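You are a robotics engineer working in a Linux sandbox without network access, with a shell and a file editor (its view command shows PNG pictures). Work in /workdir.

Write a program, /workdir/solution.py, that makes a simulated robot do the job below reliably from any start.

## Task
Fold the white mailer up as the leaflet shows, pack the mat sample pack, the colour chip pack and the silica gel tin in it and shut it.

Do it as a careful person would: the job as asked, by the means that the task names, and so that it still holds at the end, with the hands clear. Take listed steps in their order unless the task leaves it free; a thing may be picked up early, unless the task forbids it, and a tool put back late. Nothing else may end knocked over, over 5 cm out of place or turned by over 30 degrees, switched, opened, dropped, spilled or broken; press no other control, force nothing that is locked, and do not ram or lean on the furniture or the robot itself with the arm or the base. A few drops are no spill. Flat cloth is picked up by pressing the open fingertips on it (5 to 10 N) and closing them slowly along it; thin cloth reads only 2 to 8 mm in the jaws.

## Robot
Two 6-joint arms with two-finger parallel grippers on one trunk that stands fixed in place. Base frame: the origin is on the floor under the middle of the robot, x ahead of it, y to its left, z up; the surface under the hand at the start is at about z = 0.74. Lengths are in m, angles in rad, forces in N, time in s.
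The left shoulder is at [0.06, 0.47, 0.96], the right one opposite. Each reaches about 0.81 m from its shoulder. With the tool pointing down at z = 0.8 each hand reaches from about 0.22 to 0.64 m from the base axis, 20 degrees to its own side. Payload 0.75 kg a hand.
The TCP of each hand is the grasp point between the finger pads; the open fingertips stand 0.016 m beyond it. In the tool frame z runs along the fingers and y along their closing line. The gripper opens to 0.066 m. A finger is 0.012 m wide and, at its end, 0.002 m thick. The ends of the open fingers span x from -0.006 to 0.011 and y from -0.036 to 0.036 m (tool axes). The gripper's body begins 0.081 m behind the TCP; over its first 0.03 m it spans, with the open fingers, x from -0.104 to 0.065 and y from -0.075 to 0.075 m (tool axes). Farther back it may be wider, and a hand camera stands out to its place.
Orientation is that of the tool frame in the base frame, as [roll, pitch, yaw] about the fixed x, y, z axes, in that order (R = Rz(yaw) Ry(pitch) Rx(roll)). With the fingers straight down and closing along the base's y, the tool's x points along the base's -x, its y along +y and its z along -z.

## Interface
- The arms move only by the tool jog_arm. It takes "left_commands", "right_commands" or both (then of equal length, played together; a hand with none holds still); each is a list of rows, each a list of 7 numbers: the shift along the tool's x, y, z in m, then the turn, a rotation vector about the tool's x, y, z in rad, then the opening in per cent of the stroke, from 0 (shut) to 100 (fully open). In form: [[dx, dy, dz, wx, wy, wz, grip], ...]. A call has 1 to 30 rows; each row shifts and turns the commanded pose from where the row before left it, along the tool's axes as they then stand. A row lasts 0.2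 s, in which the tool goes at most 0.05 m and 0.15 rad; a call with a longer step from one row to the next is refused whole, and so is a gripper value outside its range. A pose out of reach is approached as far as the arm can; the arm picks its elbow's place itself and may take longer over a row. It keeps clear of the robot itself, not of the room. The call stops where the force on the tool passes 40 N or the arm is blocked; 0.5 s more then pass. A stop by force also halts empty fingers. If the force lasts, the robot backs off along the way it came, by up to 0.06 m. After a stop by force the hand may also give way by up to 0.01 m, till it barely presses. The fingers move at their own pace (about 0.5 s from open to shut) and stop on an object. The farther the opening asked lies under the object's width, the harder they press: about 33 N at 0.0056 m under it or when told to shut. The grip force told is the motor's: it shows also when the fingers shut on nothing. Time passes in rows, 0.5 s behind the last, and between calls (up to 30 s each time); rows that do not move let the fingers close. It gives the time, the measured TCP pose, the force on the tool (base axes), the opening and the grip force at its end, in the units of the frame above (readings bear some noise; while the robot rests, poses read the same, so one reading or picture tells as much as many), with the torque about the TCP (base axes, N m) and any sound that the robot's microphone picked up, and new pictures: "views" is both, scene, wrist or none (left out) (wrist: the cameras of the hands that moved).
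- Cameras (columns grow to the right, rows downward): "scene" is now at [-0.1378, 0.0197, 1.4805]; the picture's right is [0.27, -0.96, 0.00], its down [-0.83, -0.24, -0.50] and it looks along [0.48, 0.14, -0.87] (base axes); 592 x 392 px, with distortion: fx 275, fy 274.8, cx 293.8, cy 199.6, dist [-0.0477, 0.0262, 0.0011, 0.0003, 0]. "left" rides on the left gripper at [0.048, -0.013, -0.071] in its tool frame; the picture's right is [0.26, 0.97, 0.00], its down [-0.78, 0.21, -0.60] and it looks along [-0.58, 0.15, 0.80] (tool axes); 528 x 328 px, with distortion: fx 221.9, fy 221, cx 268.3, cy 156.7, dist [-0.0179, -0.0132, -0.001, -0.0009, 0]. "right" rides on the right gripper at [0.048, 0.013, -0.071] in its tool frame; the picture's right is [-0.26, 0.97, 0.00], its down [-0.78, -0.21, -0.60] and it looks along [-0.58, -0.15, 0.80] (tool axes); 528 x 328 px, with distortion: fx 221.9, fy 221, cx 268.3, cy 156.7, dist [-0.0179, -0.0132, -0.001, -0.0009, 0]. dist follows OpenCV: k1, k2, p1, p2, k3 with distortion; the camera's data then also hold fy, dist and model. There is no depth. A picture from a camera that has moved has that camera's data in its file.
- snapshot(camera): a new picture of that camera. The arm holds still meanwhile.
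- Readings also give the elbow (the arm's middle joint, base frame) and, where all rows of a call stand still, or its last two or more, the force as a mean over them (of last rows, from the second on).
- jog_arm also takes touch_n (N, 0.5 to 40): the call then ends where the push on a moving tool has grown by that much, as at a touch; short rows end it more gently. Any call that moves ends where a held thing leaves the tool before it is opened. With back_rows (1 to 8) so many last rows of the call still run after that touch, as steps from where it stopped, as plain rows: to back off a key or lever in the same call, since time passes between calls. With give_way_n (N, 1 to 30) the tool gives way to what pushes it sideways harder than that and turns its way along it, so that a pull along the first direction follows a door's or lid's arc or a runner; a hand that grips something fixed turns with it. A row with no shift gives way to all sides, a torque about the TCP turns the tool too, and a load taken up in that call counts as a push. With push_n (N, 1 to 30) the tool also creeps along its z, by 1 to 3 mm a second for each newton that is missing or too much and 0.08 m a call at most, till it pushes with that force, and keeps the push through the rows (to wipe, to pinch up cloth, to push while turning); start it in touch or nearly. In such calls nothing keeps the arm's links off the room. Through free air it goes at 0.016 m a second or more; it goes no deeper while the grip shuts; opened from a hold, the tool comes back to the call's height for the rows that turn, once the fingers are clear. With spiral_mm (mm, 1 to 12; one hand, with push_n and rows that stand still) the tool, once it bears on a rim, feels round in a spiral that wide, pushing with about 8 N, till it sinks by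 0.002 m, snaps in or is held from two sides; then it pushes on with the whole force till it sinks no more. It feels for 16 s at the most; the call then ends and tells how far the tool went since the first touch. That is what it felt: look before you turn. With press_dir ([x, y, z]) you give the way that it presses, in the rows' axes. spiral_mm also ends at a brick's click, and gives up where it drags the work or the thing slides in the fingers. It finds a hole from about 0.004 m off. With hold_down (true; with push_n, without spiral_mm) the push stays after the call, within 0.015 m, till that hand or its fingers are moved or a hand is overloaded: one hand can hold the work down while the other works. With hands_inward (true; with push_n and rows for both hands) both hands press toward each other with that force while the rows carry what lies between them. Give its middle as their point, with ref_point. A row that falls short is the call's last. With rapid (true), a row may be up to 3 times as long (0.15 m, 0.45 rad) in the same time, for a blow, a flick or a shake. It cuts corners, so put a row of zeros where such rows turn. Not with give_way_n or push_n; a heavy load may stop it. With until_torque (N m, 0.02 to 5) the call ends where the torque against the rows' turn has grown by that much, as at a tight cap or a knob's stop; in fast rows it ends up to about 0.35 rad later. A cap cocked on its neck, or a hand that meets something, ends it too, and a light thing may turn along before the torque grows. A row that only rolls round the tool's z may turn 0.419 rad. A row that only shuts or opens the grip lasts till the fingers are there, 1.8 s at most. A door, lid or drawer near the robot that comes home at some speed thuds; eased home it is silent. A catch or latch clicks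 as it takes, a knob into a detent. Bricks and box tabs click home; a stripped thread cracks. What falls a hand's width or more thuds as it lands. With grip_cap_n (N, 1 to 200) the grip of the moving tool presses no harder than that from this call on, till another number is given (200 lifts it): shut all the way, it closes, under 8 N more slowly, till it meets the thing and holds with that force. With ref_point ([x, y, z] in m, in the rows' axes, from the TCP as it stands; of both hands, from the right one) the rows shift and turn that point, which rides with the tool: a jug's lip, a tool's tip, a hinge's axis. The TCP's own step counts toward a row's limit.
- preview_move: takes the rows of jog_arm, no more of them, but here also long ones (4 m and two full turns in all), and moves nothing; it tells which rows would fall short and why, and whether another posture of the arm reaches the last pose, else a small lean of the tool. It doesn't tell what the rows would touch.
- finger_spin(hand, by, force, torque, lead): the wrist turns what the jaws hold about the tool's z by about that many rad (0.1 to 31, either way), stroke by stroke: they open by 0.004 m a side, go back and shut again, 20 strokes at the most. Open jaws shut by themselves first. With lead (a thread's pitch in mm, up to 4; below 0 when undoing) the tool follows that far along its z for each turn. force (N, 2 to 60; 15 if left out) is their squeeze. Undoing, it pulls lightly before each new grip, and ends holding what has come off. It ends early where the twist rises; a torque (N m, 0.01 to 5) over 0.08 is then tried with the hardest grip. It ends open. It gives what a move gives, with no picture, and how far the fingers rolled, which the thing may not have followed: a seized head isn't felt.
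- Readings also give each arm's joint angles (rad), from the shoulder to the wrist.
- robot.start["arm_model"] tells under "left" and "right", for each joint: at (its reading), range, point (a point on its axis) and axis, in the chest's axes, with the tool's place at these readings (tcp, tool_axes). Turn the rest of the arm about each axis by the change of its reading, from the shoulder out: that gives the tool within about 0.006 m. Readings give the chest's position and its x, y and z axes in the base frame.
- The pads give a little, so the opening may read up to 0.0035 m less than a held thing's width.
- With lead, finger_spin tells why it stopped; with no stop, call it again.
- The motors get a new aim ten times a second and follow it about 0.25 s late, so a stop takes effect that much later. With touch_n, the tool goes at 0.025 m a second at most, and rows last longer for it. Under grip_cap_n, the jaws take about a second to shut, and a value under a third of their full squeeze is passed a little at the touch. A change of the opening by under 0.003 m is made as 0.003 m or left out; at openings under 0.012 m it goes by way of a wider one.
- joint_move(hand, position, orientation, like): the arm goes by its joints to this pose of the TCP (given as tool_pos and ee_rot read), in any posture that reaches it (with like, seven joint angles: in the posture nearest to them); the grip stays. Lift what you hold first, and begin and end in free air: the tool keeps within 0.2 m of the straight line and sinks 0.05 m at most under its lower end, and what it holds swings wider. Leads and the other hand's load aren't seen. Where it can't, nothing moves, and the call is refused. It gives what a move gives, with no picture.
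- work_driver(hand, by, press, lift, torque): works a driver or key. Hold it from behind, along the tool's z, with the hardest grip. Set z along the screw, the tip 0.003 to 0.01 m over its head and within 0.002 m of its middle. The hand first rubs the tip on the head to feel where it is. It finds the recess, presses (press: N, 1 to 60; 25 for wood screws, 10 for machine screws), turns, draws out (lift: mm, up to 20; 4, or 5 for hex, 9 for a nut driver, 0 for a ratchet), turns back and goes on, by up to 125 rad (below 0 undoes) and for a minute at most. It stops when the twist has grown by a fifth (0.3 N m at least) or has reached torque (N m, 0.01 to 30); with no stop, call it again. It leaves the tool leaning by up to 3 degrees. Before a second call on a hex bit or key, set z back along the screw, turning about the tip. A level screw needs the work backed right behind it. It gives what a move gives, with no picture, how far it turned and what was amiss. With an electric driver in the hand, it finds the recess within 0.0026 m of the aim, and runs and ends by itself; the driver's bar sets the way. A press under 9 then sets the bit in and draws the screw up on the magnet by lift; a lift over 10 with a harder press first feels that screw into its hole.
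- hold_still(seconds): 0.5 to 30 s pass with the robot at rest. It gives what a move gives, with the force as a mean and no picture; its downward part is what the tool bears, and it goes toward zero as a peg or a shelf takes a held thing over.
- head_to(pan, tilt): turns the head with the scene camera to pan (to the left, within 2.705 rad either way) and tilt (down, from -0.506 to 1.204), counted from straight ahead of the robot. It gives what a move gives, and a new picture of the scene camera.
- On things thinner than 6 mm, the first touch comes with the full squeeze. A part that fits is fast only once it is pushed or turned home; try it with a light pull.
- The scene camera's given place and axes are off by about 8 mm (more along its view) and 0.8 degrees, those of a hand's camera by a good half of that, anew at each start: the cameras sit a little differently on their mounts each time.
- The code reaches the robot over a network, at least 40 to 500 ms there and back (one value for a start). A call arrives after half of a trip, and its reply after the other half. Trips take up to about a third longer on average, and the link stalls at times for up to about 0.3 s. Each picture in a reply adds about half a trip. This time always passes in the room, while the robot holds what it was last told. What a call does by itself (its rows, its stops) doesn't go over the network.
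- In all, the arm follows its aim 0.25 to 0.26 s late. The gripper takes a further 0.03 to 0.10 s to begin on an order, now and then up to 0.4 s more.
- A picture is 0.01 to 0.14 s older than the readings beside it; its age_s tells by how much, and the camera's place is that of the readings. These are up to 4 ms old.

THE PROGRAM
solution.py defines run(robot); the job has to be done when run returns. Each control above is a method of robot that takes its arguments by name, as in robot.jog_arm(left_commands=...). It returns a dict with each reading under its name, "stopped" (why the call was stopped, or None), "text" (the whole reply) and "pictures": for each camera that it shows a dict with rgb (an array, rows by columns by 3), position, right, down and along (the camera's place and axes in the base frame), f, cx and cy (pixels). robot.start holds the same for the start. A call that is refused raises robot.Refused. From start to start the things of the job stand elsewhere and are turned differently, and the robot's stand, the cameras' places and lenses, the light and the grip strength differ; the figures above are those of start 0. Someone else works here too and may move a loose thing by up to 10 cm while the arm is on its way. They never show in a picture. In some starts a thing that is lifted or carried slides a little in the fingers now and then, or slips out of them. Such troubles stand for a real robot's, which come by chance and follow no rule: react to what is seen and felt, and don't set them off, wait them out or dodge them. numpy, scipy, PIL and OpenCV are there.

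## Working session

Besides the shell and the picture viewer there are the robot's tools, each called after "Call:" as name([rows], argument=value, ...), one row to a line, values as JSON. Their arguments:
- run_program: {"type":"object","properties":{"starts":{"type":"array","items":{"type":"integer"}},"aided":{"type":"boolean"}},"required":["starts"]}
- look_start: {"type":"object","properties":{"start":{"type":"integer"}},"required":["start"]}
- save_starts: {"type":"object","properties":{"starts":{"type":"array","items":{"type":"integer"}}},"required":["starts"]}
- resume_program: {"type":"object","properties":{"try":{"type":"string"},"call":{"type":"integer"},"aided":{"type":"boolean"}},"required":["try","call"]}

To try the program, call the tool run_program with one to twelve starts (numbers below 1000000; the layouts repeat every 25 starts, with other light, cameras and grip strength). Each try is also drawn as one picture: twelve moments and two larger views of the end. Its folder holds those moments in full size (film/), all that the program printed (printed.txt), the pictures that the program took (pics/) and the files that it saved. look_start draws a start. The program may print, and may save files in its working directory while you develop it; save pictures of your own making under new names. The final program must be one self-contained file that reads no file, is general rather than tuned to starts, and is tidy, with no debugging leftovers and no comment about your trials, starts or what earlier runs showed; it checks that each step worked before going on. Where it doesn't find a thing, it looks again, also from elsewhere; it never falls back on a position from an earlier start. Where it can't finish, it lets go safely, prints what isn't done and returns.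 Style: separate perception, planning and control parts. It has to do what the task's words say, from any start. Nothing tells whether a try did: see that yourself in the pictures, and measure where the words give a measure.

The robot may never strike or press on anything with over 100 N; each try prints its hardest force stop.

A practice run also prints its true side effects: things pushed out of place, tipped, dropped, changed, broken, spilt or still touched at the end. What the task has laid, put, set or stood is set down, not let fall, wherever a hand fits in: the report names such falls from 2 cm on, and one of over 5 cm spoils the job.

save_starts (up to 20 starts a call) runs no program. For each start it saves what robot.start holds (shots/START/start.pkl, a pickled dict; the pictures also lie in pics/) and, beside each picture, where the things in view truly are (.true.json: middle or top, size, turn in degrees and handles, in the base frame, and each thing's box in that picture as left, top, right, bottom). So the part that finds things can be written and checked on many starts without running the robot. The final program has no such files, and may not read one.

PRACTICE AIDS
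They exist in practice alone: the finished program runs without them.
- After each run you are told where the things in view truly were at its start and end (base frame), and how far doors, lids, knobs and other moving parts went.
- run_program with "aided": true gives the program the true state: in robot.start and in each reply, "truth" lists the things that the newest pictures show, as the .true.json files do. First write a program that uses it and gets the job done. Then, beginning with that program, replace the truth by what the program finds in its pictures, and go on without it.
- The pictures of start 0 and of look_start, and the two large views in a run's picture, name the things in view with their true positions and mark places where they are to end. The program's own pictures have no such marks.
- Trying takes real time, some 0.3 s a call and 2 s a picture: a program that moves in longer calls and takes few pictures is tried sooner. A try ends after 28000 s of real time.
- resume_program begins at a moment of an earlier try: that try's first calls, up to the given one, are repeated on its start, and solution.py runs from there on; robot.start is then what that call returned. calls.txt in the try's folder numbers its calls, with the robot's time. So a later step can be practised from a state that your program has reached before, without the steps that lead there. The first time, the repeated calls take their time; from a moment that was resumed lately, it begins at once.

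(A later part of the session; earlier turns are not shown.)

```bash
cd /workdir; cat src/e_job.py
```

```text
# ======================================================================================
# The workplace: what is known of the things, and moving and looking among them
# ======================================================================================

LOCKED_SIDE = {'outer': 90.0, 'top': 86.0, 'inner': 93.0, 'front ear': 90.0, 'back ear': 90.0}
HEAD_LOOKS = ((0.0, 0.98), (0.35, 0.9), (-0.35, 0.9), (0.0, 0.7))
OUTLOOKS = ((0, 88, 0, 0.27), (-25, 62, 90, 0.24), (25, 62, -90, 0.24), (20, 60, 140, 0.25), (-20, 60, -140, 0.25),
            (-35, 72, 0, 0.26), (0, 75, 60, 0.26), (0, 75, -60, 0.26))


class Workplace:
    def __init__(self, robot):
        self.hands = Hands(robot)
        self.arms = self.hands.arms
        self.box, self.bounds = None, np.array([[0.66, -0.4], [0.66, 0.4]])
        self.packs, self.packed, self.upright, self.locked = {}, [], set(), set()
        self.overview, self.calibrated, self.lost = None, 0, False
        self.holder = self.just_measured = None

    # ------------------------------------------------------------------------------ moving

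    def obstacles(self, hand):
        other = self.arms[OTHER[hand]]
        return np.vstack([hand_cloud(other.hand, *other.pose, other.opening), leaflet_cloud(self.bounds)]
                         + ([self.box.cloud()] if self.box else []))

    def travel(self, hand, goal, *onward, load=0.0):
        """Bring a hand through free air to a goal, in a posture that suits the goals after it."""
        arm = self.arms[hand]
        travel, bend = Travel(hand, arm.opening, self.obstacles(hand), load), choose_bend(hand, [goal, *onward])[0]
        for detour in (False, True):
            try:
                for station, station_bend in travel.plan(arm.joints, goal, bend, detour):
                    self.hands.jump(hand, station, station_bend)
                return
            except Refusal:
                if detour:
                    raise

    def park(self, *hands):
        for hand in hands or SIDE:
            arm = self.arms[hand]
            if arm.goal is None or np.linalg.norm(arm.pose[0] - parked(hand).tip) > 0.02:
                self.travel(hand, parked(hand))

    def approach(self, hand, goals, *onward, pace=0.01):
        """Travel to the first goal, set the jaws there, and feel along the others up to the last."""
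        self.travel(hand, *goals, *onward)
        self.hands.go(hand, goals[0], *goals[:-1], pace=pace)
        self.hands.settle(hand, 1.3 * MM)
        self.hands.go(hand, goals[-1], pace=0.007)

    def bear_down(self, force, *hands, inward=np.zeros(3)):
        """Press with about that force from where the fingertips come to rest."""
        self.holder = hands[0]
        for share in (0.5, 1.0):
            self.hands.move({hand: [self.arms[hand].goal.but(tip=self.arms[hand].pose[0],
                                                             push=share * (inward - UP * force))] for hand in hands})

    def hold(self, hand, place, axes, force, opening=0.0):
        """Hold the blank down with one hand's fingertips."""
        path = pressing(self.box.at([*place, CARD]), axes, opening)
        above = path[0].but(UP * 0.06)
        self.travel(hand, above, *path)
        self.hands.go(hand, above, above, path[0], pace=0.015)
        self.hands.go(hand, *path, pace=0.01)
        self.bear_down(force, hand)

    def release(self, *hands, height=0.06):
        """Ease off where the fingertips are, then lift them."""
        eased = {hand: self.arms[hand].goal.but(tip=self.arms[hand].pose[0], push=np.zeros(3)) for hand in hands}
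        self.hands.move({hand: [goal, goal.but(UP * 0.006), goal.but(UP * height)] for hand, goal in eased.items()},
                        pace=0.015)

    def let_go(self):
        """From wherever a step broke off: ease off, open the jaws and draw the hands back, the holding one last."""
        for hand in sorted(SIDE, key=lambda hand: hand == self.holder):
            arm = self.arms[hand]
            if arm.goal is None or arm.pose[0][2] > TABLE + 0.23:
                continue
            eased = Goal(*arm.pose, arm.goal.opening)
            loose = eased.but(opening=STROKE) if arm.opening > 2 * MM else eased
            back = loose.but(-0.03 * loose.axes[:, 2])
            for goal in (eased, loose, back, back.but(-0.03 * loose.axes[:, 2] + UP * 0.03)):
                with suppress(Trouble):
                    self.hands.go(hand, goal, goal, pace=0.012, grip_cap_n=200)

    # ------------------------------------------------------------------ looking at the mailer

    def look_from(self, hand, target, *outlook):
        """A hand camera's view of a target, or None if there is no room for it."""
        goal = viewpoint(hand, target, *outlook)
        if goal is None or Travel(hand, STROKE, self.obstacles(hand)).clearance(goal.tip, goal.axes) < 0.015:
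            return None
        self.travel(hand, goal)
        if self.arms[hand].opening < STROKE - 3 * MM:
            self.hands.go(hand, goal.but(opening=STROKE), goal, grip_cap_n=200)
        return self.hands.look(hand)

    def find_box(self):
        """Find the mailer from the head, in the shape that it is thought to have."""
        self.park()
        for look in HEAD_LOOKS:
            view = self.hands.look_from_head(*look)
            box, score = find_mailer(view, self.box or BENCH)
            if score > 0.5:
                self.box = Fit([view], box, doubt=(10 * MM, 0.06), widths=(4, 3, 2.5)).mailer
                return view
        raise Trouble('the mailer is not to be seen')

    def calibrate(self, count):
        """Learn the arms' errors from so many pictures a hand of the flat blank, which must lie still meanwhile."""
        calibration, known = self.hands.calibration, self.box
        self.find_box()
        before = self.box
        calibration.begin_series(known if self.calibrated else before)
        used = Counter()
        for hand, arm in self.arms.items():
            for outlook in np.roll(OUTLOOKS, -3 * self.calibrated, 0):
                view = used[hand] < count and self.look_from(hand, calibration.blanks[-1].at([0, 50, 0]), *outlook)
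                if view:
                    used[hand] += calibration.add(hand, view.picture, arm.q, arm.seat(view.picture), arm.opening)
            self.park(hand)
        view = self.find_box()
        shift, swing = self.box.away_from(before)
        if shift > 5 * MM or swing > 2 or min(used[hand] for hand in SIDE) < 2:
            calibration.drop_series()
            raise Trouble('the blank was moved, or the hand cameras do not make it out')
        self.box, self.calibrated = calibration.blanks[-1], self.calibrated + 1
        view.doubt = (20 * MM, 0.02)
        view.place = view.place + self.box.origin - before.origin
        self.overview = Fit([view], self.box, doubt=(1e-6, 1e-6), widths=(4, 3, 2.5)).views[0]
        self.note_table(self.overview)

    def look_over(self):
        """A new view from the head, whose camera's pose is known from the calibration."""
        self.park()
        self.overview = View(self.hands.look_from_head(*HEAD_LOOKS[0]).picture, *self.overview.pose(), (2 * MM, 0.003))
        return self.overview

    def note_table(self, view):
        """Note where the packs lie and how far the table is free."""
        seen = {name: find_pack(view, name, self.box) for name in PACK_SIZES}
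        bounds = far_bounds(view, self.box, [pack for pack in seen.values() if pack])
        self.bounds = np.minimum(bounds, self.bounds) if self.calibrated > 1 else bounds
        for name, pack in seen.items():
            if pack and (name not in self.packs or np.linalg.norm(pack.origin - self.packs[name].origin) > 0.02):
                self.packs[name] = pack

    def locate(self, shapes):
        """The mailer's rough pose, from the head."""
        view = self.look_over()
        reach = 0.16 if shapes[0].folds['back'] > 24 else None
        found = max((find_mailer(view, shape, reach, 36) for shape in shapes), key=lambda option: option[1])[0]
        return Fit([view], found, doubt=(10 * MM, 0.06), widths=(4, 3, 2.5)).mailer

    def survey(self, *shapes):
        """Measure the mailer's pose and folds; it should be near one of the given shapes."""
        fixed = {name + MARK[s]: fold for s in self.locked for name, fold in LOCKED_SIDE.items()}
        fixed |= {'front': 89.5} if self.locked else {}
        shapes, self.lost = [shape.folded(fixed) for shape in shapes or [self.box]], True
        for attempt in range(3):
            if attempt or self.calibrated < 2:
                found = self.locate(shapes)
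                shapes = [shape.placed(found.x, found.y, found.yaw) for shape in shapes]
            if self.calibrated < 2:
                self.box, self.lost = found, False
                return
            views = [self.look_from(hand, shapes[0].at([-25 * SIDE[hand], 15, 30]), swing, 80, 0, 0.29)
                     for hand in SIDE for swing in (-29, 10)]
            views = [view for view in views if view]
            fit = views and track(views, shapes, fixed)
            if fit and fit.share > (0.45, 0.4, 0.33)[attempt]:
                self.box, self.lost = fit.mailer, False
                return
        raise Trouble('the mailer cannot be made out')

    def note_wall(self, wall):
        """Note a wall that stands upright of itself. If it is knocked back later, a nudge sets it right."""
        if self.box.folds[wall] > 85:
            self.upright.add(wall)

    def sight(self, hand):
        """Correct the mailer's pose by a look from where a hand is."""
        loose = [name for name, fold in self.box.folds.items() if fold > 5]
        fit = Fit([self.hands.look(hand)], self.box, loose, (8 * MM, 0.05), (20, 12, 8, 5, 3, 2.5), 4.0)
        if fit.share < 0.4 or fit.mailer.away_from(self.box)[0] > 0.015:
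            raise Trouble('the mailer is not where it was')
        self.box = fit.mailer

    # ------------------------------------------------------------------- looking at the packs

    def look_down(self, hand, target, distance, azimuth=105, elevation=100):
        """A view of a place on the table from the side, so that the deck does not hide it."""
        return self.look_from(hand, target, -azimuth - SIDE[hand] * bearing(hand, target), elevation, 0, distance)

    def pack_views(self, name):
        """Views in which a pack may show: from the head first, then from the hands."""
        yield self.look_over()
        for hand in sorted(SIDE, key=lambda hand: (hand == 'right') != (name == MAT)):
            for x, y in ((0.32, 0.35), (0.32, 0.1), (0.52, 0.3)):
                yield self.look_down(hand, np.array([x, y * SIDE[hand], TABLE]), 0.3)
            self.park(hand)

    def look_at_pack(self, hand, name):
        """Correct a pack's pose by a look from close by. One just measured is trusted if glare hides it now."""
        view, pack = self.hands.look(hand), self.packs.pop(name)
        seen = fit_pack(view, pack) or measure_pack(view, pack, self.box)
        if seen and np.linalg.norm(seen.origin - pack.origin) < 0.03:
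            self.packs[name] = seen
        elif not seen and pack is self.just_measured:
            self.packs[name] = pack
        else:
            raise Trouble(f'the {name} is not where it was')

    def seek_pack(self, name):
        """Find a pack on the table and take a close look at it, from another side if need be."""
        for view in self.pack_views(name):
            rough = view and find_pack(view, name, self.box)
            for outlook in ((105, 100), (60, 80), (10, 85)) if rough else ():
                hand = nearer_hand(rough)
                self.park(OTHER[hand])
                close = self.look_down(hand, np.maximum(rough.origin, [0.3, -1, 0]), 0.24, *outlook)
                pack = close and measure_pack(close, rough, self.box)
                if pack:
                    self.packs[name] = self.just_measured = pack
                    return
        raise Trouble(f'the {name} is not to be seen')


def nearer_hand(pack):
    return 'left' if pack.y > 0 else 'right'


# ======================================================================================
# The steps
# ======================================================================================

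# ------------------------------------------------------------------------ moving the packs

def surroundings(work, hand, pack):
    others = [other.cloud(0.01) for other in work.packs.values() if other.name != pack.name]
    standing = work.obstacles(hand)
    return Travel(hand, STROKE, np.vstack([standing[standing[:, 2] > TABLE + 6 * MM], *others]))


def pick_up(work, hand, name, target, steepest):
    """Take a pack and lift it just clear. Gives the goal at which it would lie on its target."""
    arm, hands = work.arms[hand], work.hands
    for height in (0.085, 0.035, None):
        pack = work.packs[name]
        plan = plan_carry(surroundings(work, hand, pack), pack, target, steepest)
        if plan is None:
            raise Trouble(f'the {name} cannot be gripped where it lies')
        grip = gripping(pack, plan[1], plan[0])
        if height is None:
            break
        above = grip.but(UP * height)
        if height > 0.05 or np.linalg.norm(turn_of(arm.goal.axes.T @ grip.axes)) > 0.5:
            work.travel(hand, grip.but(UP * 0.085), grip)
        hands.go(hand, above, pace=0.015, grip_cap_n=200)
        work.look_at_pack(hand, name)
    hands.go(hand, grip.but(UP * 0.025), pace=0.012)
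    hands.settle(hand)
    hands.go(hand, grip, pace=0.007, touch_n=14)
    hands.go(hand, grip.but(opening=0), grip_cap_n=28)
    del work.packs[name]
    check_grip(arm, pack)
    outward = np.array([max(Travel.DECK[0] + 0.015 - pack.cloud()[:, 0].min(), 0), 0, 0])
    hands.go(hand, grip.but(UP * 0.022, opening=0), grip.but(UP * 0.022 + outward, opening=0), pace=0.012)
    return gripping(target, plan[2], plan[0]).but(opening=0)


def check_grip(arm, pack):
    if abs(arm.opening - pack.size[1] + 1 * MM) > 3.5 * MM:
        raise Trouble(f'the {pack.name} is not in the jaws')


def carry(work, hand, pack, over):
    """Take a pack to a goal, low over the table if the wrist can follow that way and nothing stands in it."""
    start, around = work.arms[hand].goal, Travel(hand, pack.size[1], work.obstacles(hand), pack.size[0] / 2)
    way = [between(start, over, share) for share in spaced(0, 1, 0.1)]
    if min(choose_bend(hand, [start, over])) < 0 or min(around.clearance(g.tip, g.axes, 0) for g in way) < 3 * MM:
        work.hands.go(hand, start.but(UP * 0.03))
        work.travel(hand, over.but(UP * 0.03), over, load=pack.size[0] / 2)
    work.hands.go(hand, over, pace=0.02)
    check_grip(work.arms[hand], pack)


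def drag(work, name):
    """Press on a pack that lies too far out or too far in, and slide it into easy reach."""
    pack = work.packs[name]
    hand = nearer_hand(pack)
    plan = plan_drag(surroundings(work, hand, pack), pack)
< truncated lines 297-494 >
...ork, s, walls):
    box, holder = work.box, HAND_AT[-s]
    if work.locked:
        hold_for_side(work, s)
    else:
        work.park(HAND_AT[s])
        work.hold(holder, (-45 * s, 0), sided(box, s, 30, 80, 90), 20)
    for wall in walls:
        stroke = ear_stroke(work.box, wall, s)
        reach(work, stroke)
        overbend(work, stroke, 15, [(50 * s, 0, 30), (60 * s, 0, 80)])
    work.release(holder, height=0.1)
    work.survey(work.box.folded({wall: box.folds[wall] - 7 for wall in ('front', 'back')}), box)


def square_walls(work, walls):
    """Nudge the front and back walls upright, so that a side wall will pass over their ears."""
    box = work.box
    hold_for_side(work, 1)
    for wall in walls:
        stroke, leave = {'front': (front_stroke(box, box.folds['front'] - 6, 93, 68), [(0, -15, 0), (0, -15, 60)]),
                         'back': (back_stroke(box, box.folds['back'] - 6, 90), [(0, 25, 0), (90, 25, 0), (90, 25, 50)])
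                         }[wall]
        reach(work, stroke)
        work.hands.go('right', *[goal.but(push=0.4 * goal.push) for goal in stroke.goals], pace=0.008)
        work.hands.wait(3)
        work.hands.go('right', *[stroke.goals[-1].but(box.axes @ shift * MM, push=np.zeros(3)) for shift in leave],
                      pace=0.01)
    work.release('left', height=0.1)
    work.survey(box.folded(dict.fromkeys(walls, 88)), box)


def raise_side(work, s):
    box = work.box
    hold_for_side(work, s)
    stroke = raising_stroke(box, s)
    reach(work, stroke)
    overbend(work, stroke, 10, [(25 * s, 0, 5), (40 * s, 0, 40)])
    work.release(HAND_AT[-s], height=0.1)
    work.survey(box.folded(dict(zip(side_names(s), (50, 2, 19)))), box)


def roll_side(work, s):
    """Roll a raised side wall over, squeeze it flat, and draw it down until its tabs click into their slots."""
    box, hand, hands = work.box, HAND_AT[s], work.hands
    arm, clicks = work.arms[hand], hands.clicks
    hold_for_side(work, s)
    flat = Goal(box.at([94 * s, 0, 23]), sided(box, s, 180, 93, -90, 12), 0.0)
    if box.folds['top' + MARK[s]] + box.folds['inner' + MARK[s]] < 130:
        stroke = rolling_stroke(box, s)
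        reach(work, stroke)
        hands.go(hand, *stroke.goals, pace=0.006)
    else:
        work.approach(hand, [flat.but(-back * flat.axes[:, 2], opening=0.06) for back in (0.08, 0.055, 0)])
    hands.go(HAND_AT[-s], work.arms[HAND_AT[-s]].goal.but(push=-UP * 7))
    hands.work(hand, flat.but(-0.003 * s * box.axes[:, 0], opening=0.027), flat, grip_cap_n=33)
    flat = flat.but(tip=arm.pose[0])
    for squeeze in (15, 11, 8):
        if hands.clicks == clicks and 5 * MM < arm.opening < 14 * MM and arm.pose[0][2] > flat.tip[2] - 8 * MM:
            hands.work(hand, flat.but(push=-UP * 20), flat.but(push=-UP * 36), grip_cap_n=squeeze)
    eased = flat.but(tip=arm.pose[0])
    loose = eased.but(opening=0.03 if hands.clicks > clicks else STROKE)
    hands.work(hand, eased, loose, grip_cap_n=200)
    hands.go(hand, loose.but(-0.07 * loose.axes[:, 2]), pace=0.012)
    if hands.clicks > clicks:
        work.locked.add(s)
        path = pressing(box.at([94 * s, 0, 65]), sided(box, s, 180, 85, -90, 12))
        hands.go(hand, path[0], path[0], path[0], path[1], pace=0.01)
        hands.settle(hand)
        hands.go(hand, path[2], pace=0.005)
        work.bear_down(30.0, hand)
        work.release(hand)
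    work.release(HAND_AT[-s], height=0.1)
    shapes = [box.folded(dict(zip(side_names(s), folds))) for folds in ((88, 72, 105), (70, 50, 50))] + [box]
    work.survey(*([box.folded({'back': 89})] if s in work.locked else shapes))


# ------------------------------------------------------------------------------ the lid

def swing_lid(work, held, free, seconds):
    """While the left hand holds the box by its wall, bend the lid to one fold and let it go at another."""
    box, hands, holder = work.box, work.hands, work.arms['left']
    work.park('right')
    wall = Goal(box.at([-94, -3, 24]), sided(box, -1, 180, 93, -90, 18), 0.03)
    work.approach('left', [wall.but(-back * wall.axes[:, 2]) for back in (0.075, 0.05, 0)])
    hands.work('left', wall.but(opening=0.0), grip_cap_n=200)
    if not 5 * MM < holder.opening < 14 * MM:
        raise Trouble('the side wall is not in the jaws')
    hands.work('left', holder.goal.but(tip=holder.pose[0], push=2 * box.axes[:, 0] - UP * 24))
    fold, aside = box.folds['lid'], box.axes[:, 0] * 0.09
    grip, way = on_lid(box, fold, STROKE), [on_lid(box, angle) for angle in spaced(fold, held, 6)]
    work.travel('right', grip.but(aside), grip, *way)
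    hands.go('right', grip.but(aside), grip.but(aside), grip, pace=0.012)
    hands.work('right', on_lid(box, fold), grip_cap_n=200)
    hands.go('right', *way, pace=0.01)
    hands.wait(seconds)
    hands.go('right', *[on_lid(box, angle) for angle in spaced(held, free, 6)], pace=0.01)
    work.box, grip = box.folded({'lid': free}), on_lid(box, free, STROKE)
    hands.work('right', grip)
    hands.go('right', grip.but(aside), pace=0.015)
    eased = holder.goal.but(tip=holder.pose[0], push=np.zeros(3))
    hands.work('left', eased, eased.but(opening=0.03))
    hands.go('left', eased.but(-0.08 * eased.axes[:, 2], opening=0.03), pace=0.012)
    work.survey(work.box, box)


def turn_wings_in(work):
    """Take both wings, turn them square to the lid, and bring the lid down so that they enter the box."""
    box, hands, lid = work.box, work.hands, work.box.folds['lid']

    def both(goals_at, **options):
        hands.move({HAND_AT[s]: goals_at(s) for s in (1, -1)}, **options)

    def way(s):
        wing = box.folds['wing' + MARK[s]]
        return ([on_wing(box, s, lid + (2 - lid) * share, wing + (98 - wing) * share).but(push=-UP * 3)
                 for share in spaced(0, 1, 1 / 14)]
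                + [on_wing(box, s, fold, 98).but(push=-UP * 4) for fold in spaced(2, 58, 5)])

    grips = {s: on_wing(box, s, lid, box.folds['wing' + MARK[s]], 0.04) for s in (1, -1)}
    work.park('left')
    for s, grip in grips.items():
        above = grip.but(-0.05 * grip.axes[:, 2])
        work.travel(HAND_AT[s], above, grip, *way(s))
        hands.go(HAND_AT[s], above, above)
        hands.settle(HAND_AT[s])
    both(lambda s: [grips[s]], pace=0.01)
    for s, grip in grips.items():
        hands.work(HAND_AT[s], grip.but(opening=0.0), grip_cap_n=200)
    both(way, pace=0.008)
    hands.wait(20)
    work.box = box.folded({'lid': 33, 'wing+': 87, 'wing-': 87})
    loose = {s: on_wing(box, s, 57, 93, 0.012) for s in (1, -1)}
    both(lambda s: [loose[s]] * 3)
    both(lambda s: [loose[s].but(-0.026 * loose[s].axes[:, 2] + box.axes @ shift * MM)
                    for shift in ((0, 0, 0), (45 * s, 0, 5), (60 * s, 0, 60))], pace=0.01)
    work.survey(work.box, box)


def hold_by_ridge(work):
    """Hold the box down with the left hand's open fingers on top of its side wall, outside the lid's way."""
    box = work.box
    work.park('right')
    on = Goal(box.at([-97, 0, 65.5]), sided(box, -1, 180, 54, 180), STROKE)
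    work.approach('left', [on.but(UP * 0.03 - box.axes[:, 0] * 0.025), on.but(UP * 0.007), on.but(-UP * 0.002)])
    work.bear_down(25.0, 'left', inward=4.5 * box.axes[:, 0])


def leave_ridge(work):
    work.release('left', height=0.012)
    work.hands.go('left', work.arms['left'].goal.but(UP * 0.04 - work.box.axes[:, 0] * 0.03))


def bend_tuck(work):
    box, hands = work.box, work.hands
    lid, tuck = box.folds['lid'] + 2, box.folds['tuck']
    hold_by_ridge(work)
    way = [on_tuck(box, lid + (50 - lid) * share, tuck + (92 - tuck) * share) for share in spaced(0, 1, 1 / 14)]
    grip = on_tuck(box, lid, tuck, 0.05)
    aside = grip.but(-0.05 * grip.axes[:, 2])
    work.travel('right', aside, grip, *way)
    hands.go('right', aside, aside, grip, pace=0.01)
    hands.work('right', grip.but(opening=0.0), grip_cap_n=200)
    hands.go('right', *way, pace=0.01)
    hands.wait(15)
    hands.go('right', on_tuck(box, 46, 75), on_tuck(box, 42, 60), pace=0.01)
    work.box, loose = box.folded({'lid': 39, 'tuck': 52}), on_tuck(box, 41, 55, 0.03)
    hands.work('right', loose)
    hands.go('right', loose.but(-0.05 * loose.axes[:, 2]), pace=0.012)
    leave_ridge(work)
    work.survey(work.box, box)


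def shut_lid(work):
    box, hands = work.box, work.hands
    hold_by_ridge(work)
    first, *way = shutting_goals(box)
    work.approach('right', [first.but(-back * first.axes[:, 2]) for back in (0.05, 0.012, 0)], *way)
    hands.go('right', *way, pace=0.005)
    work.box = box.folded({'lid': 85, 'tuck': 96})
    hands.go('right', way[-1].but(tip=work.arms['right'].pose[0], push=-UP * 12))
    hands.wait(20)
    work.release('right')
    leave_ridge(work)
    work.survey(work.box, box.folded({'lid': 50, 'tuck': 72}))


def press_lid(work):
    work.park('left')
    path = pressing(work.box.at([0, -32, 64]), work.box.tool(150, 75, 0))
    work.approach('right', [path[0].but(UP * 0.03), *path])
    work.hands.go('right', *[path[-1].but(push=-UP * force) for force in (6, 12, 18)], pace=0.004)
    work.hands.wait(25)
    work.release('right')
    work.survey(work.box.folded({'lid': 90, 'tuck': 92}))


# ======================================================================================
# The job
# ======================================================================================

class Job:
    """Chooses each step by what was seen after the one before, so that a step that failed is done again."""

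    TRIES = 6

    def __init__(self, robot):
        self.work, self.tries = Workplace(robot), Counter()

    def off_bench(self, shift, swing):
        away = self.work.box.away_from(bench_for(self.work.box, self.work.bounds))
        return away[0] > shift or away[1] > swing

    def steps(self):
        """What is still to do, in order: a name for each step, and what does it."""
        if self.work.lost:
            yield 'find the mailer again', self.work.survey
        yield from self.preparing()
        yield from self.folding()
        yield from self.packing()
        yield from self.shutting()

    def preparing(self):
        work = self.work
        if not work.calibrated:
            yield 'calibrate the arms', partial(work.calibrate, 3)
        if work.box.folds['front'] < 30:
            for name in PACK_SIZES:
                if name not in work.packs:
                    yield f'find the {name}', partial(work.seek_pack, name)
            area = work_area(slide_poses(work.box, bench_for(work.box, work.bounds), work.bounds))
            for pack in sorted(work.packs.values(), key=lambda pack: -abs(pack.y)):
                if pack.gap(area) < 0.008:
                    yield f'set the {pack.name} aside', partial(set_aside, work, pack.name, area)
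        if work.box.folds['outer+'] + work.box.folds['outer-'] < 15:
            limits = (0.02, 8) if work.calibrated < 2 or work.box.folds['front'] > 30 else (0.011, 4)
            if self.off_bench(1.0, 40):
                yield 'turn the blank round', partial(slide, work)
            if self.off_bench(*limits):
                yield f'slide the {"blank" if work.box.folds["back"] < 24 else "mailer"} to its place', partial(slide, work)
        if work.calibrated < 2:
            yield 'calibrate the arms at the bench', partial(work.calibrate, 5)

    def folding(self):
        work, folds = self.work, self.work.box.folds
        for s in (-1, 1):
            if folds['outer' + MARK[s]] < 15 and folds['inner' + MARK[s]] < 9:
                yield f'start the {HAND_AT[s]} inner wall', partial(
                    pinch_up, work, HAND_AT[s], 'inner' + MARK[s], (163 * s, 0), 90, 34, 7.5)
        if folds['front'] < 10:
            yield 'start the front wall', partial(pinch_up, work, 'right', 'front', (75, -49.5), 180, 31, 9)
        if folds['back'] < 24:
            yield 'prop the back wall', partial(prop_back, work)
        for wall, step in (('front', raise_front), ('back', raise_back)):
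            if wall not in work.upright and (folds[wall] < 75 or self.tries[f'raise the {wall} wall'] < 4):
                yield f'raise the {wall} wall', partial(step, work)
        for s in (-1, 1):
            walls = [wall for wall in ('front', 'back') if folds[f'{wall} ear{MARK[s]}'] < 68]
            if walls and folds['outer' + MARK[s]] < 15:
                yield f'turn the {HAND_AT[s]} ears in', partial(turn_ears_in, work, s, walls)
        walls = [wall for wall in ('front', 'back') if folds[wall] < 85]
        for s in (1, -1):
            if folds['outer' + MARK[s]] < 30:
                yield f'raise the {HAND_AT[s]} side wall', partial(raise_side, work, s)
            if walls and not work.locked and self.tries['square the walls'] < 2 + self.tries['lock the right side wall']:
                yield 'square the walls', partial(square_walls, work, walls)
            if s not in work.locked:
                yield f'lock the {HAND_AT[s]} side wall', partial(roll_side, work, s)

    def packing(self):
        work = self.work
        for name in PACK_SIZES:
            if name not in work.packed:
                if work.box.folds['lid'] > -28:
                    yield 'bend the lid back', partial(swing_lid, work, -66, -38, 20)
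                if name not in work.packs:
                    yield f'find the {name} again', partial(work.seek_pack, name)
                yield f'pack the {name}', partial(put_in, work, name)

    def shutting(self):
        work, folds = self.work, self.work.box.folds
        if folds['lid'] < -15:
            yield 'set the lid upright', partial(swing_lid, work, 14, 0, 10)
        if folds['lid'] < 20:
            yield 'turn the wings in', partial(turn_wings_in, work)
        if folds['lid'] < 72 and folds['tuck'] < 35:
            yield 'bend the tuck flap', partial(bend_tuck, work)
        if folds['lid'] < 72:
            yield 'shut the lid', partial(shut_lid, work)
        if not self.tries['press the lid home'] or folds['lid'] < 86:
            yield 'press the lid home', partial(press_lid, work)

    def attempt(self, name, step):
        """Do a step. If it breaks off, get the hands clear and see how things stand."""
        self.tries[name] += 1
        try:
            step()
        except Trouble as trouble:
            print(f'Could not {name}: {trouble}.')
            self.work.let_go()
            self.work.lost = self.work.calibrated > 0

    def do(self):
        """Work until all is done or a step has failed too often. Gives the name of that step, or None."""
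        for name, step in iter(lambda: next(self.steps(), None), None):
            if self.tries[name] >= self.TRIES:
                return name
            self.attempt(name, step)
        return None


def run(robot):
    job = Job(robot)
    undone = job.do()
    with suppress(Trouble):
        job.work.park()
    print(f'Not done: could not {undone}, nor the steps after it.' if undone else 'The mailer is packed and shut.')
```

```bash
cd /workdir; sed -n 290,496p src/e_job.py; cat dev.py
```

```text
def drag(work, name):
    """Press on a pack that lies too far out or too far in, and slide it into easy reach."""
    pack = work.packs[name]
    hand = nearer_hand(pack)
    plan = plan_drag(surroundings(work, hand, pack), pack)
    if plan is None:
        raise Trouble(f'the {name} is out of reach')
    path, way = plan
    work.approach(hand, [path[0].but(UP * 0.04), path[0], path[0]], path[-1], path[-1].but(way))
    work.look_at_pack(hand, name)
    shift = work.packs.pop(name).origin - pack.origin
    work.hands.go(hand, *[goal.but(shift) for goal in path], pace=0.008)
    work.bear_down(12.0, hand)
    work.hands.go(hand, work.arms[hand].goal.but(way), pace=0.01)
    work.release(hand)


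def set_aside(work, name, area):
    """Carry a pack, low over the table, to a place beside the work."""
    pack = work.packs[name]
    hand, others = nearer_hand(pack), [other for other in work.packs.values() if other is not pack]
    work.park(OTHER[hand])
    places = [place for place in parking_places(pack, hand, others, area)
              if bare(work.overview, place.cloud(0.01), work.box, pack)]
    around = surroundings(work, hand, pack)
    target = next((place for place in places[:4] if plan_carry(around, pack, place, 40)), None)
    if target is None:
        return drag(work, name)
    lay = pick_up(work, hand, name, target, 40)
    carry(work, hand, pack, lay.but(UP * 0.022))
    work.hands.go(hand, lay, pace=0.008)
    check_grip(work.arms[hand], pack)
    work.hands.go(hand, lay.but(opening=STROKE), grip_cap_n=200)
    work.hands.go(hand, lay.but(UP * 0.085, opening=STROKE), pace=0.015)
    work.packs[name] = measure_pack(work.hands.look(hand), target, work.box) or target


def put_in(work, name):
    """Lay a pack in the box, on top of those that are in it."""
    pack, box, hands = work.packs[name], work.box, work.hands
    hand, first = nearer_hand(pack), not work.packed
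    floor = TABLE + CARD * MM + sum(PACK_SIZES[other][2] for other in work.packed) * MM
    target, steepest = Pack(name, *box.at([0, 2, 0])[:2], box.yaw, floor), 10 if first else 20
    work.park(OTHER[hand])
    if plan_carry(surroundings(work, hand, pack), pack, target, steepest) is None:
        return set_aside(work, name, work_area([box]))
    lay = pick_up(work, hand, name, target, steepest)
    lay = lay.but(UP * (11 if first else 1) * MM, axes=turn(box.axes[:, 0] * np.radians(2)) @ lay.axes)
    above = lay.but(UP * (TABLE + 0.095 - lay.tip[2]))
    beside = above.but(-SIDE[hand] * box.axes[:, 0] * (0.135 + pack.size[0] / 2))
    carry(work, hand, pack, beside.but(-UP * 0.065))
    hands.go(hand, beside, above, above.but(-UP * 0.015), pace=0.025)
    hands.settle(hand)
    check_grip(work.arms[hand], pack)
    hands.go(hand, lay, pace=0.008)
    hands.settle(hand)
    check_grip(work.arms[hand], pack)
    opened = lay.but(opening=pack.size[1] + (3 if first else 7) * MM)
    hands.go(hand, opened, opened, grip_cap_n=200)
    hands.go(hand, above.but(UP * 0.025, opening=opened.opening), pace=0.012)
    work.packed.append(name)


# ----------------------------------------------------------------------- placing the blank

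def slide(work):
    """Press on the blank with both hands and take it toward its place on the bench."""
    box, arms, hands = work.box, work.arms, work.hands
    places, tools, poses = plan_slide(slide_poses(box, bench_for(box, work.bounds), work.bounds))
    paths = {hand: pressing(box.at(places[hand]), tools[hand]) for hand in SIDE}
    for hand, path in paths.items():
        work.travel(hand, path[0].but(UP * 0.05), *path)
    hands.move(paths, pace=0.012)
    work.bear_down(15.0, *SIDE)
    held = {hand: box.local(arms[hand].pose[0]) for hand in SIDE}
    hands.move({hand: [arms[hand].goal.but(pose.at(held[hand]) - box.at(held[hand])) for pose in poses]
                for hand in SIDE}, pace=0.012)
    work.box = poses[-1]
    for _ in range(3):
        lags = {hand: (poses[-1].at(held[hand]) - arms[hand].pose[0]) * [1, 1, 0] for hand in SIDE}
        if max(map(np.linalg.norm, lags.values())) < 2.5 * MM:
            break
        hands.move({hand: [arms[hand].goal.but(np.clip(lags[hand], -0.012, 0.012))] for hand in SIDE}, pace=0.004)
    work.release(*SIDE)
    work.survey()


# ---------------------------------------------------------------------------- the walls

def pinch_up(work, hand, name, place, azimuth, tilt, squeeze):
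    """Start a fold: one finger bears on the card, the other grips the flap's edge and tilts it up.

    The jaws are kept from closing so far that the first finger could wedge itself into the crease.
    """
    arm, hands, panel = work.arms[hand], work.hands, PANELS[name]
    edge = np.max(panel.outline @ panel.outward[:2])
    span, narrow = (edge - panel.outward[:2] @ place) * MM, (edge - panel.outward @ panel.pivot - 0.9) * MM
    work.park(OTHER[hand])
    for look in (True, False):
        foot, upright = work.box.at([*place, CARD]), work.box.tool(azimuth, 90)
        outward = work.box.axes @ panel.outward
        landing = pinching(foot + UP * 2.7 * MM, outward, upright, -5.0, STROKE)
        if look:
            work.travel(hand, landing.but(UP * 0.06), landing, pinching(foot, outward, upright, tilt, span))
            hands.go(hand, landing.but(UP * 0.06))
            work.sight(hand)
    hands.go(hand, landing.but(UP * 0.03), landing.but(UP * 0.005), pace=0.008)
    hands.settle(hand)
    hands.go(hand, landing.but(-UP * 1.5 * MM), pace=0.004)
    work.bear_down(31.0, hand)
    pressed = arm.goal
    for slant in np.arange(-4.4, 1.5, 0.5):
        hands.go(hand, pressed.but(-UP * np.radians(slant + 5) * STROKE / 2,
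                                   axes=pinching(foot, outward, upright, slant, STROKE).axes))
        if arm.torque @ np.cross(outward, UP) < -0.35:
            break
    foot = foot + arm.pose[0] - pinching(foot, outward, upright, slant, STROKE).tip
    push = pressed.push - 2.5 * outward
    shut = pinching(foot, outward, upright, slant, span).but(opening=narrow, push=push)
    hands.go(hand, shut, shut, shut, grip_cap_n=squeeze)
    gripped = arm.opening
    foot = foot + arm.pose[0] - pinching(foot, outward, upright, slant, gripped).tip
    if narrow + 0.5 * MM < gripped < STROKE - 0.6 * MM:
        with suppress(Trouble):
            hands.go(hand, *[pinching(foot, outward, upright, angle, gripped).but(opening=narrow, push=push)
                             for angle in spaced(slant, tilt, 3)], pace=0.008)
            hands.wait(15)
    widening = arm.goal.axes[:, 1] * finger_toward(arm.goal.axes, outward) * (STROKE - arm.opening) / 2
    opened = arm.goal.but(tip=arm.pose[0] + widening, push=-UP * 3, opening=STROKE)
    hands.go(hand, opened, grip_cap_n=200)
    clear = opened.but(-0.012 * opened.axes[:, 2], push=np.zeros(3))
    hands.go(hand, clear, clear.but(UP * 0.06), pace=0.012)
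    work.survey(work.box.folded({name: 0.47 * tilt}), work.box)


def reach(work, stroke):
    way_in = stroke.way_in()
    work.travel(stroke.hand, *way_in, *stroke.goals)
    work.hands.go(stroke.hand, *way_in[:-1], pace=0.01)
    work.hands.settle(stroke.hand, 1.5 * MM)
    work.hands.go(stroke.hand, way_in[-1], pace=0.008)


def overbend(work, stroke, seconds, leave):
    """Bend a crease well past its place and hold it there, so that it springs back to near its place."""
    work.hands.go(stroke.hand, *stroke.goals, pace=0.008)
    work.hands.wait(seconds)
    back = stroke.way_back()
    work.hands.go(stroke.hand, *back, *[back[-1].but(work.box.axes @ shift * MM) for shift in leave], pace=0.015)
    work.box = work.box.folded({stroke.crease: resting(stroke.folds[-1])})


def prop_back(work):
    """Rock the blank by its front flap, slip a finger under the lid, and raise the back wall part way."""
    box = work.box
    work.park('right')
    work.hold('left', (-45, -100), box.tool(0, 62, -90), 8)
    stroke = back_stroke(box, max(9, box.folds['back'] - 4), 86)
    reach(work, stroke)
    work.release('left')
    work.hold('left', (-30, -15), box.tool(30, 70, 90), 20)
    overbend(work, stroke, 10, [(90, 5, 0), (90, 5, 60)])
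    work.release('left')
    work.survey(box.folded({'back': 44, 'lid': box.folds['lid'] + 7}), box)


def stood_up(box, wall):
    return box.folded({wall: 89, wall + ' ear+': -18, wall + ' ear-': -18})


def raise_front(work):
    """Scoop the front wall half way up, which may shift the blank; from there, overbend it."""
    box, scoop = work.box, work.box.folds['front'] < 35
    work.park('right')
    work.hold('left', (-50, 30), box.tool(-8, 62, 105), 26)
    stroke = front_stroke(box, min(box.folds['front'] - 5 * (not scoop), 70), 100 if scoop else OVERBENT)
    reach(work, stroke)
    overbend(work, stroke, 3 if scoop else 20, [(0, -5, 60)])
    work.release('left')
    work.survey(work.box if scoop else stood_up(box, 'front'), box)
    work.note_wall('front')


def raise_back(work):
    """Raise the back wall by the lid; once it stands, overbend it."""
    box, low = work.box, work.box.folds['back'] < 62
    work.park('right')
    work.hold('left', (-145, -25), box.tool(15, 52, -45), 31)
    stroke = back_stroke(box, box.folds['back'] - 4, 148) if low else back_press(box, box.folds['back'] - 4)
    reach(work, stroke)
    overbend(work, stroke, 3 if low else 20, [(90, 10, 0), (90, 10, 50)] if low else [(5, 15, 0), (70, 15, 20)])
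    work.release('left')
    work.survey(box.folded({'back': 75, 'lid': box.folds['lid'] + 7}) if low else stood_up(box, 'back'), box)
    work.note_wall('back')


def hold_for_side(work, s):
    """Hold the base down with the open fingers of the far hand, astride the other side's wall."""
    work.park(HAND_AT[s])
    work.hold(HAND_AT[-s], (-93 * s, 3), sided(work.box, -s, 180, 93, -90, 13), 22, STROKE)


def turn_ears_in(work, s, walls):
    box, holder = work.box, HAND_AT[-s]
    if work.locked:


# ---------------------------------------------------------------- development harness
import pickle, os, time, traceback
np.set_printoptions(precision=1, suppress=True, linewidth=220)
_f = open('log.txt', 'w'); RESUME=None; STOP=None; EXP=None; MAXFAIL=3; TRACE=(); ONLY=None; STEPS=999; DONE=[]
def log(*a): print(*a, file=_f, flush=True)
TN={'front wall':'front','back wall':'back','lid':'lid','tuck flap':'tuck'}
for _w,_m in (('left','-'),('right','+')):
    for _a,_b in (('outer wall','outer'),('wall top','top'),('inner wall','inner'),('front ear','front ear'),('back ear','back ear'),('lid wing','wing')): TN[f'{_w} {_a}']=_b+_m
def short(k): return k.replace('front ear','FE').replace('back ear','BE').replace('outer','o').replace('inner','i').replace('top','t').replace('wing','w').replace('front','F').replace('back','B')
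class Proxy:
    def __init__(s,robot,n=0): s.robot=robot; s.n=n; s.start=robot.start; s.Refused=robot.Refused; s.last=robot.start; s.F={}; s.P={}; s.said={}; s.step=''; s.note(robot.start)
    def note(s,r):
        for t in r.get('truth') or []:
            if t['name'][13:] in TN and 'now' in t: s.F[TN[t['name'][13:]]]=t['now']
            elif t['name']=='white mailer' or t['name'] in PACK_SIZES:
                p=np.r_[np.array(t['centre'])*1000,t['yaw'],t['tilt']]; s.P[t['name']]=p; o=s.said.setdefault(t['name'],p)
                if np.abs(p-o)[:2].max()>7 and not (s.step.startswith(('slide','turn the blank')) if t['name']=='white mailer' else t['name'] in s.step and 'find' not in s.step and min(a.pose[0][2] for a in J.work.arms.values())<.762 or p[2]>760 or o[2]>760): log('   MOVED',s.n,t['name'][:6],o,'->',p)
                if np.abs(p-o)[:2].max()>7: s.said[t['name']]=p
    def __getattr__(s,name):
        def f(**k):
            try: r=getattr(s.robot,name)(**k)
            except s.Refused as e: s.n+=1; log('   refused',s.n,name,str(e)[:150]); raise
            s.n+=1; s.last=r; s.note(r)
            ex=[l[:170] for l in r['text'].split('\n') if l and not l.startswith(('clock','left_','right_','chest','head','left joints','right joints','stops so'))]
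            if ex and name!='snapshot': log('   !',s.n,*ex)
            if name=='jog_arm' and any(t in s.step for t in TRACE):
                f_=sys._getframe(1)
                while f_.f_code.co_name in ('call','move','go','work','settle','bear_down','both'): f_=f_.f_back
                log('    .',s.n,f'{f_.f_code.co_name}:{f_.f_lineno}',*[err(h,r) for h in SIDE if h+'_commands' in k],*([s.P[n].astype(int) for n in PACK_SIZES if n in s.step and n in s.P] or [tru(ONLY)]))
            return r
        return f
import sys
def tru(only=None):
    P=J.work.hands.robot; b=P.P.get('white mailer'); return ('' if b is None else f"[{b[0]:.0f},{b[1]:.0f},{b[3]:.0f},t{b[4]:.0f}] ")+' '.join(sorted(f"{short(k)}={v:.0f}" for k,v in P.F.items() if abs(v)>2.5 and (only is None or k.startswith(only)) and not (k[-1] in '+-' and k[0]!='w' and (1 if k[-1]=='+' else -1) in J.work.locked)))
def err(h,r=None):
    a=J.work.arms[h]
    if r: a.read(r)
    p,R=a.pose; A=(J.work.box or BENCH).axes; return f"{h[0]} e{np.round(A.T@(p-a.goal.tip)*1000).astype(int)} F{np.round(A.T@a.force).astype(int)} o{a.opening*1000:.1f} g{J.work.hands.robot.last.get(h+'_grasp_force')}".replace('  ',' ').replace('[ ','[')
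def flat(o):
    if isinstance(o,Counter): return o
    if isinstance(o,dict): return {k:flat(v) for k,v in o.items()}
    if type(o) in (list,tuple): return type(o)(flat(v) for v in o)
    if type(o).__name__=='View': return ('VIEW',o.picture,o.place,o.axes,o.doubt)
    if type(o).__name__ in ('Goal','Mailer','Pack'): return ('OBJ',type(o).__name__,flat(o.__dict__))
    return o
def unflat(o):
    if isinstance(o,Counter): return o
    if isinstance(o,dict): return {k:unflat(v) for k,v in o.items()}
    if type(o) is tuple and len(o)==5 and isinstance(o[0],str) and o[0]=='VIEW': return View(*o[1:])
    if type(o) is tuple and len(o)==3 and isinstance(o[0],str) and o[0]=='OBJ':
        x=object.__new__(globals()[o[1]]); x.__dict__.update(unflat(o[2])); return x
    if type(o) in (list,tuple): return type(o)(unflat(v) for v in o)
    return o
def mark():
    W=J.work; P=W.hands.robot
    pickle.dump(flat(dict(n=P.n,F=P.F,P=P.P,tries=J.tries,work={k:v for k,v in W.__dict__.items() if k not in('hands','arms')},cal=W.hands.calibration.__dict__,arms={h:{k:v for k,v in a.__dict__.items() if k!='calibration'} for h,a in W.arms.items()})),open(f'mark{P.n}.pkl','wb'))
def diff(b):
    P=J.work.hands.robot; t=P.P.get('white mailer')
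    return ('' if t is None else f"d({b.x*1000-t[0]:.0f},{b.y*1000-t[1]:.0f},{np.degrees(wrap(b.yaw-np.radians(t[3]))):.0f}) ")+' '.join(f"{short(k)}:{v:.0f}" for k,v in b.folds.items() if (abs(P.F[k]-v)>4.5 and k[0]!='t' or abs(P.F[k]-v)>9 if k in P.F else abs(v)>2.5 and not P.F))
class Stop(Exception): pass
_attempt=Job.attempt
def attempt(s,name,step):
    P=s.work.hands.robot; P.step=name; n=P.n; t=time.time(); mark()
    DONE.append(name)
    if STOP and STOP in name or s.tries[name]>=MAXFAIL+3*name.startswith('find the mailer') or s.work.lost and len(DONE)>1 and 'find the mailer' in DONE[-2]  or len(DONE)>STEPS: log('stop before',name,n); raise Stop
    def wrapped():
        try: step()
        except Trouble as e:
            tb=[f for f in traceback.extract_tb(e.__traceback__) if f.name not in('wrapped','go','move','check','call')]; log('   TROUBLE',P.n,str(e)[:120],*[f'{f.name}:{f.lineno}' for f in tb],*[err(h) for h in SIDE if s.work.arms[h].goal],tru()); raise
    _attempt(s,name,wrapped); W=s.work
    x=''
    for k in PACK_SIZES:
        if k in name and k in P.P: x=f'true{P.P[k].astype(int)}'+(f' d({W.packs[k].x*1000-P.P[k][0]:.0f},{W.packs[k].y*1000-P.P[k][1]:.0f},{(np.degrees(W.packs[k].yaw)-P.P[k][3]+90)%180-90:.0f})' if k in W.packs else '')
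    if 'calib' in name: x=f'foot {np.interp([-.08,0,.08],W.bounds[:,1],W.bounds[:,0])*1000} {[k[0] for k in W.packs]} {[len(q) for q in W.hands.calibration.series]}'
    log(f'{n} {name.replace("the ","")} {time.time()-t:.0f}s:',x,*([tru(),'|',diff(W.box) if W.box else '',*SH] if not x or 'calib' in name else [])); SH.clear()
Job.attempt=attempt
SH=[]; _track=track
def track(views,shapes,fixed):
    f=_track(views,shapes,fixed); P=J.work.hands.robot; SH.append(f'{f.agreeing}/{f.expected}')
    pickle.dump(flat(dict(views=views,shapes=shapes,fixed=fixed,F=P.F,P=P.P,step=P.step,got=f.mailer)),open(f'survey{P.n}.pkl','wb')); return f
def run(robot):
    global J
    t0=time.time(); P=Proxy(robot); J=Job(P); W=J.work
    if RESUME:
        opts=[unflat(pickle.load(open(f'/workdir/runs/{r}/mark{n}.pkl','rb'))) for r,n in (RESUME if isinstance(RESUME,list) else [RESUME])]
        s=min(opts,key=lambda s:sum(np.linalg.norm(s['arms'][h]['tcp']-W.arms[h].tcp) for h in SIDE if 'left_tool_pos' in robot.start)+1e-3*sum(np.abs(s['P'][k]-P.P[k]).sum() for k in P.P if k in s['P'])+1e-3*sum(abs(s['F'][k]-P.F[k]) for k in P.F if k in s['F'])); P.n=s['n']; P.F=s['F']|P.F; P.P=s['P']|P.P; W.__dict__.update(s['work']); W.hands.calibration.__dict__.update(s['cal']); J.tries=Counter({k:v for k,v in s['tries'].items() if k.startswith(('square','press'))})
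        for h,a in W.arms.items(): a.__dict__.update(s['arms'][h])
    try:
        log('END',EXP(W) if EXP else J.do()); W.park(); W.hands.wait(20); W.hands.picture('scene'); log('final',tru(),*[P.P.get(k) for k in PACK_SIZES])
    except Stop: pass
    except Exception: log(traceback.format_exc()[-900:])
    log('calls',P.n,'time',round(time.time()-t0),'cpu',round(time.process_time()))
```

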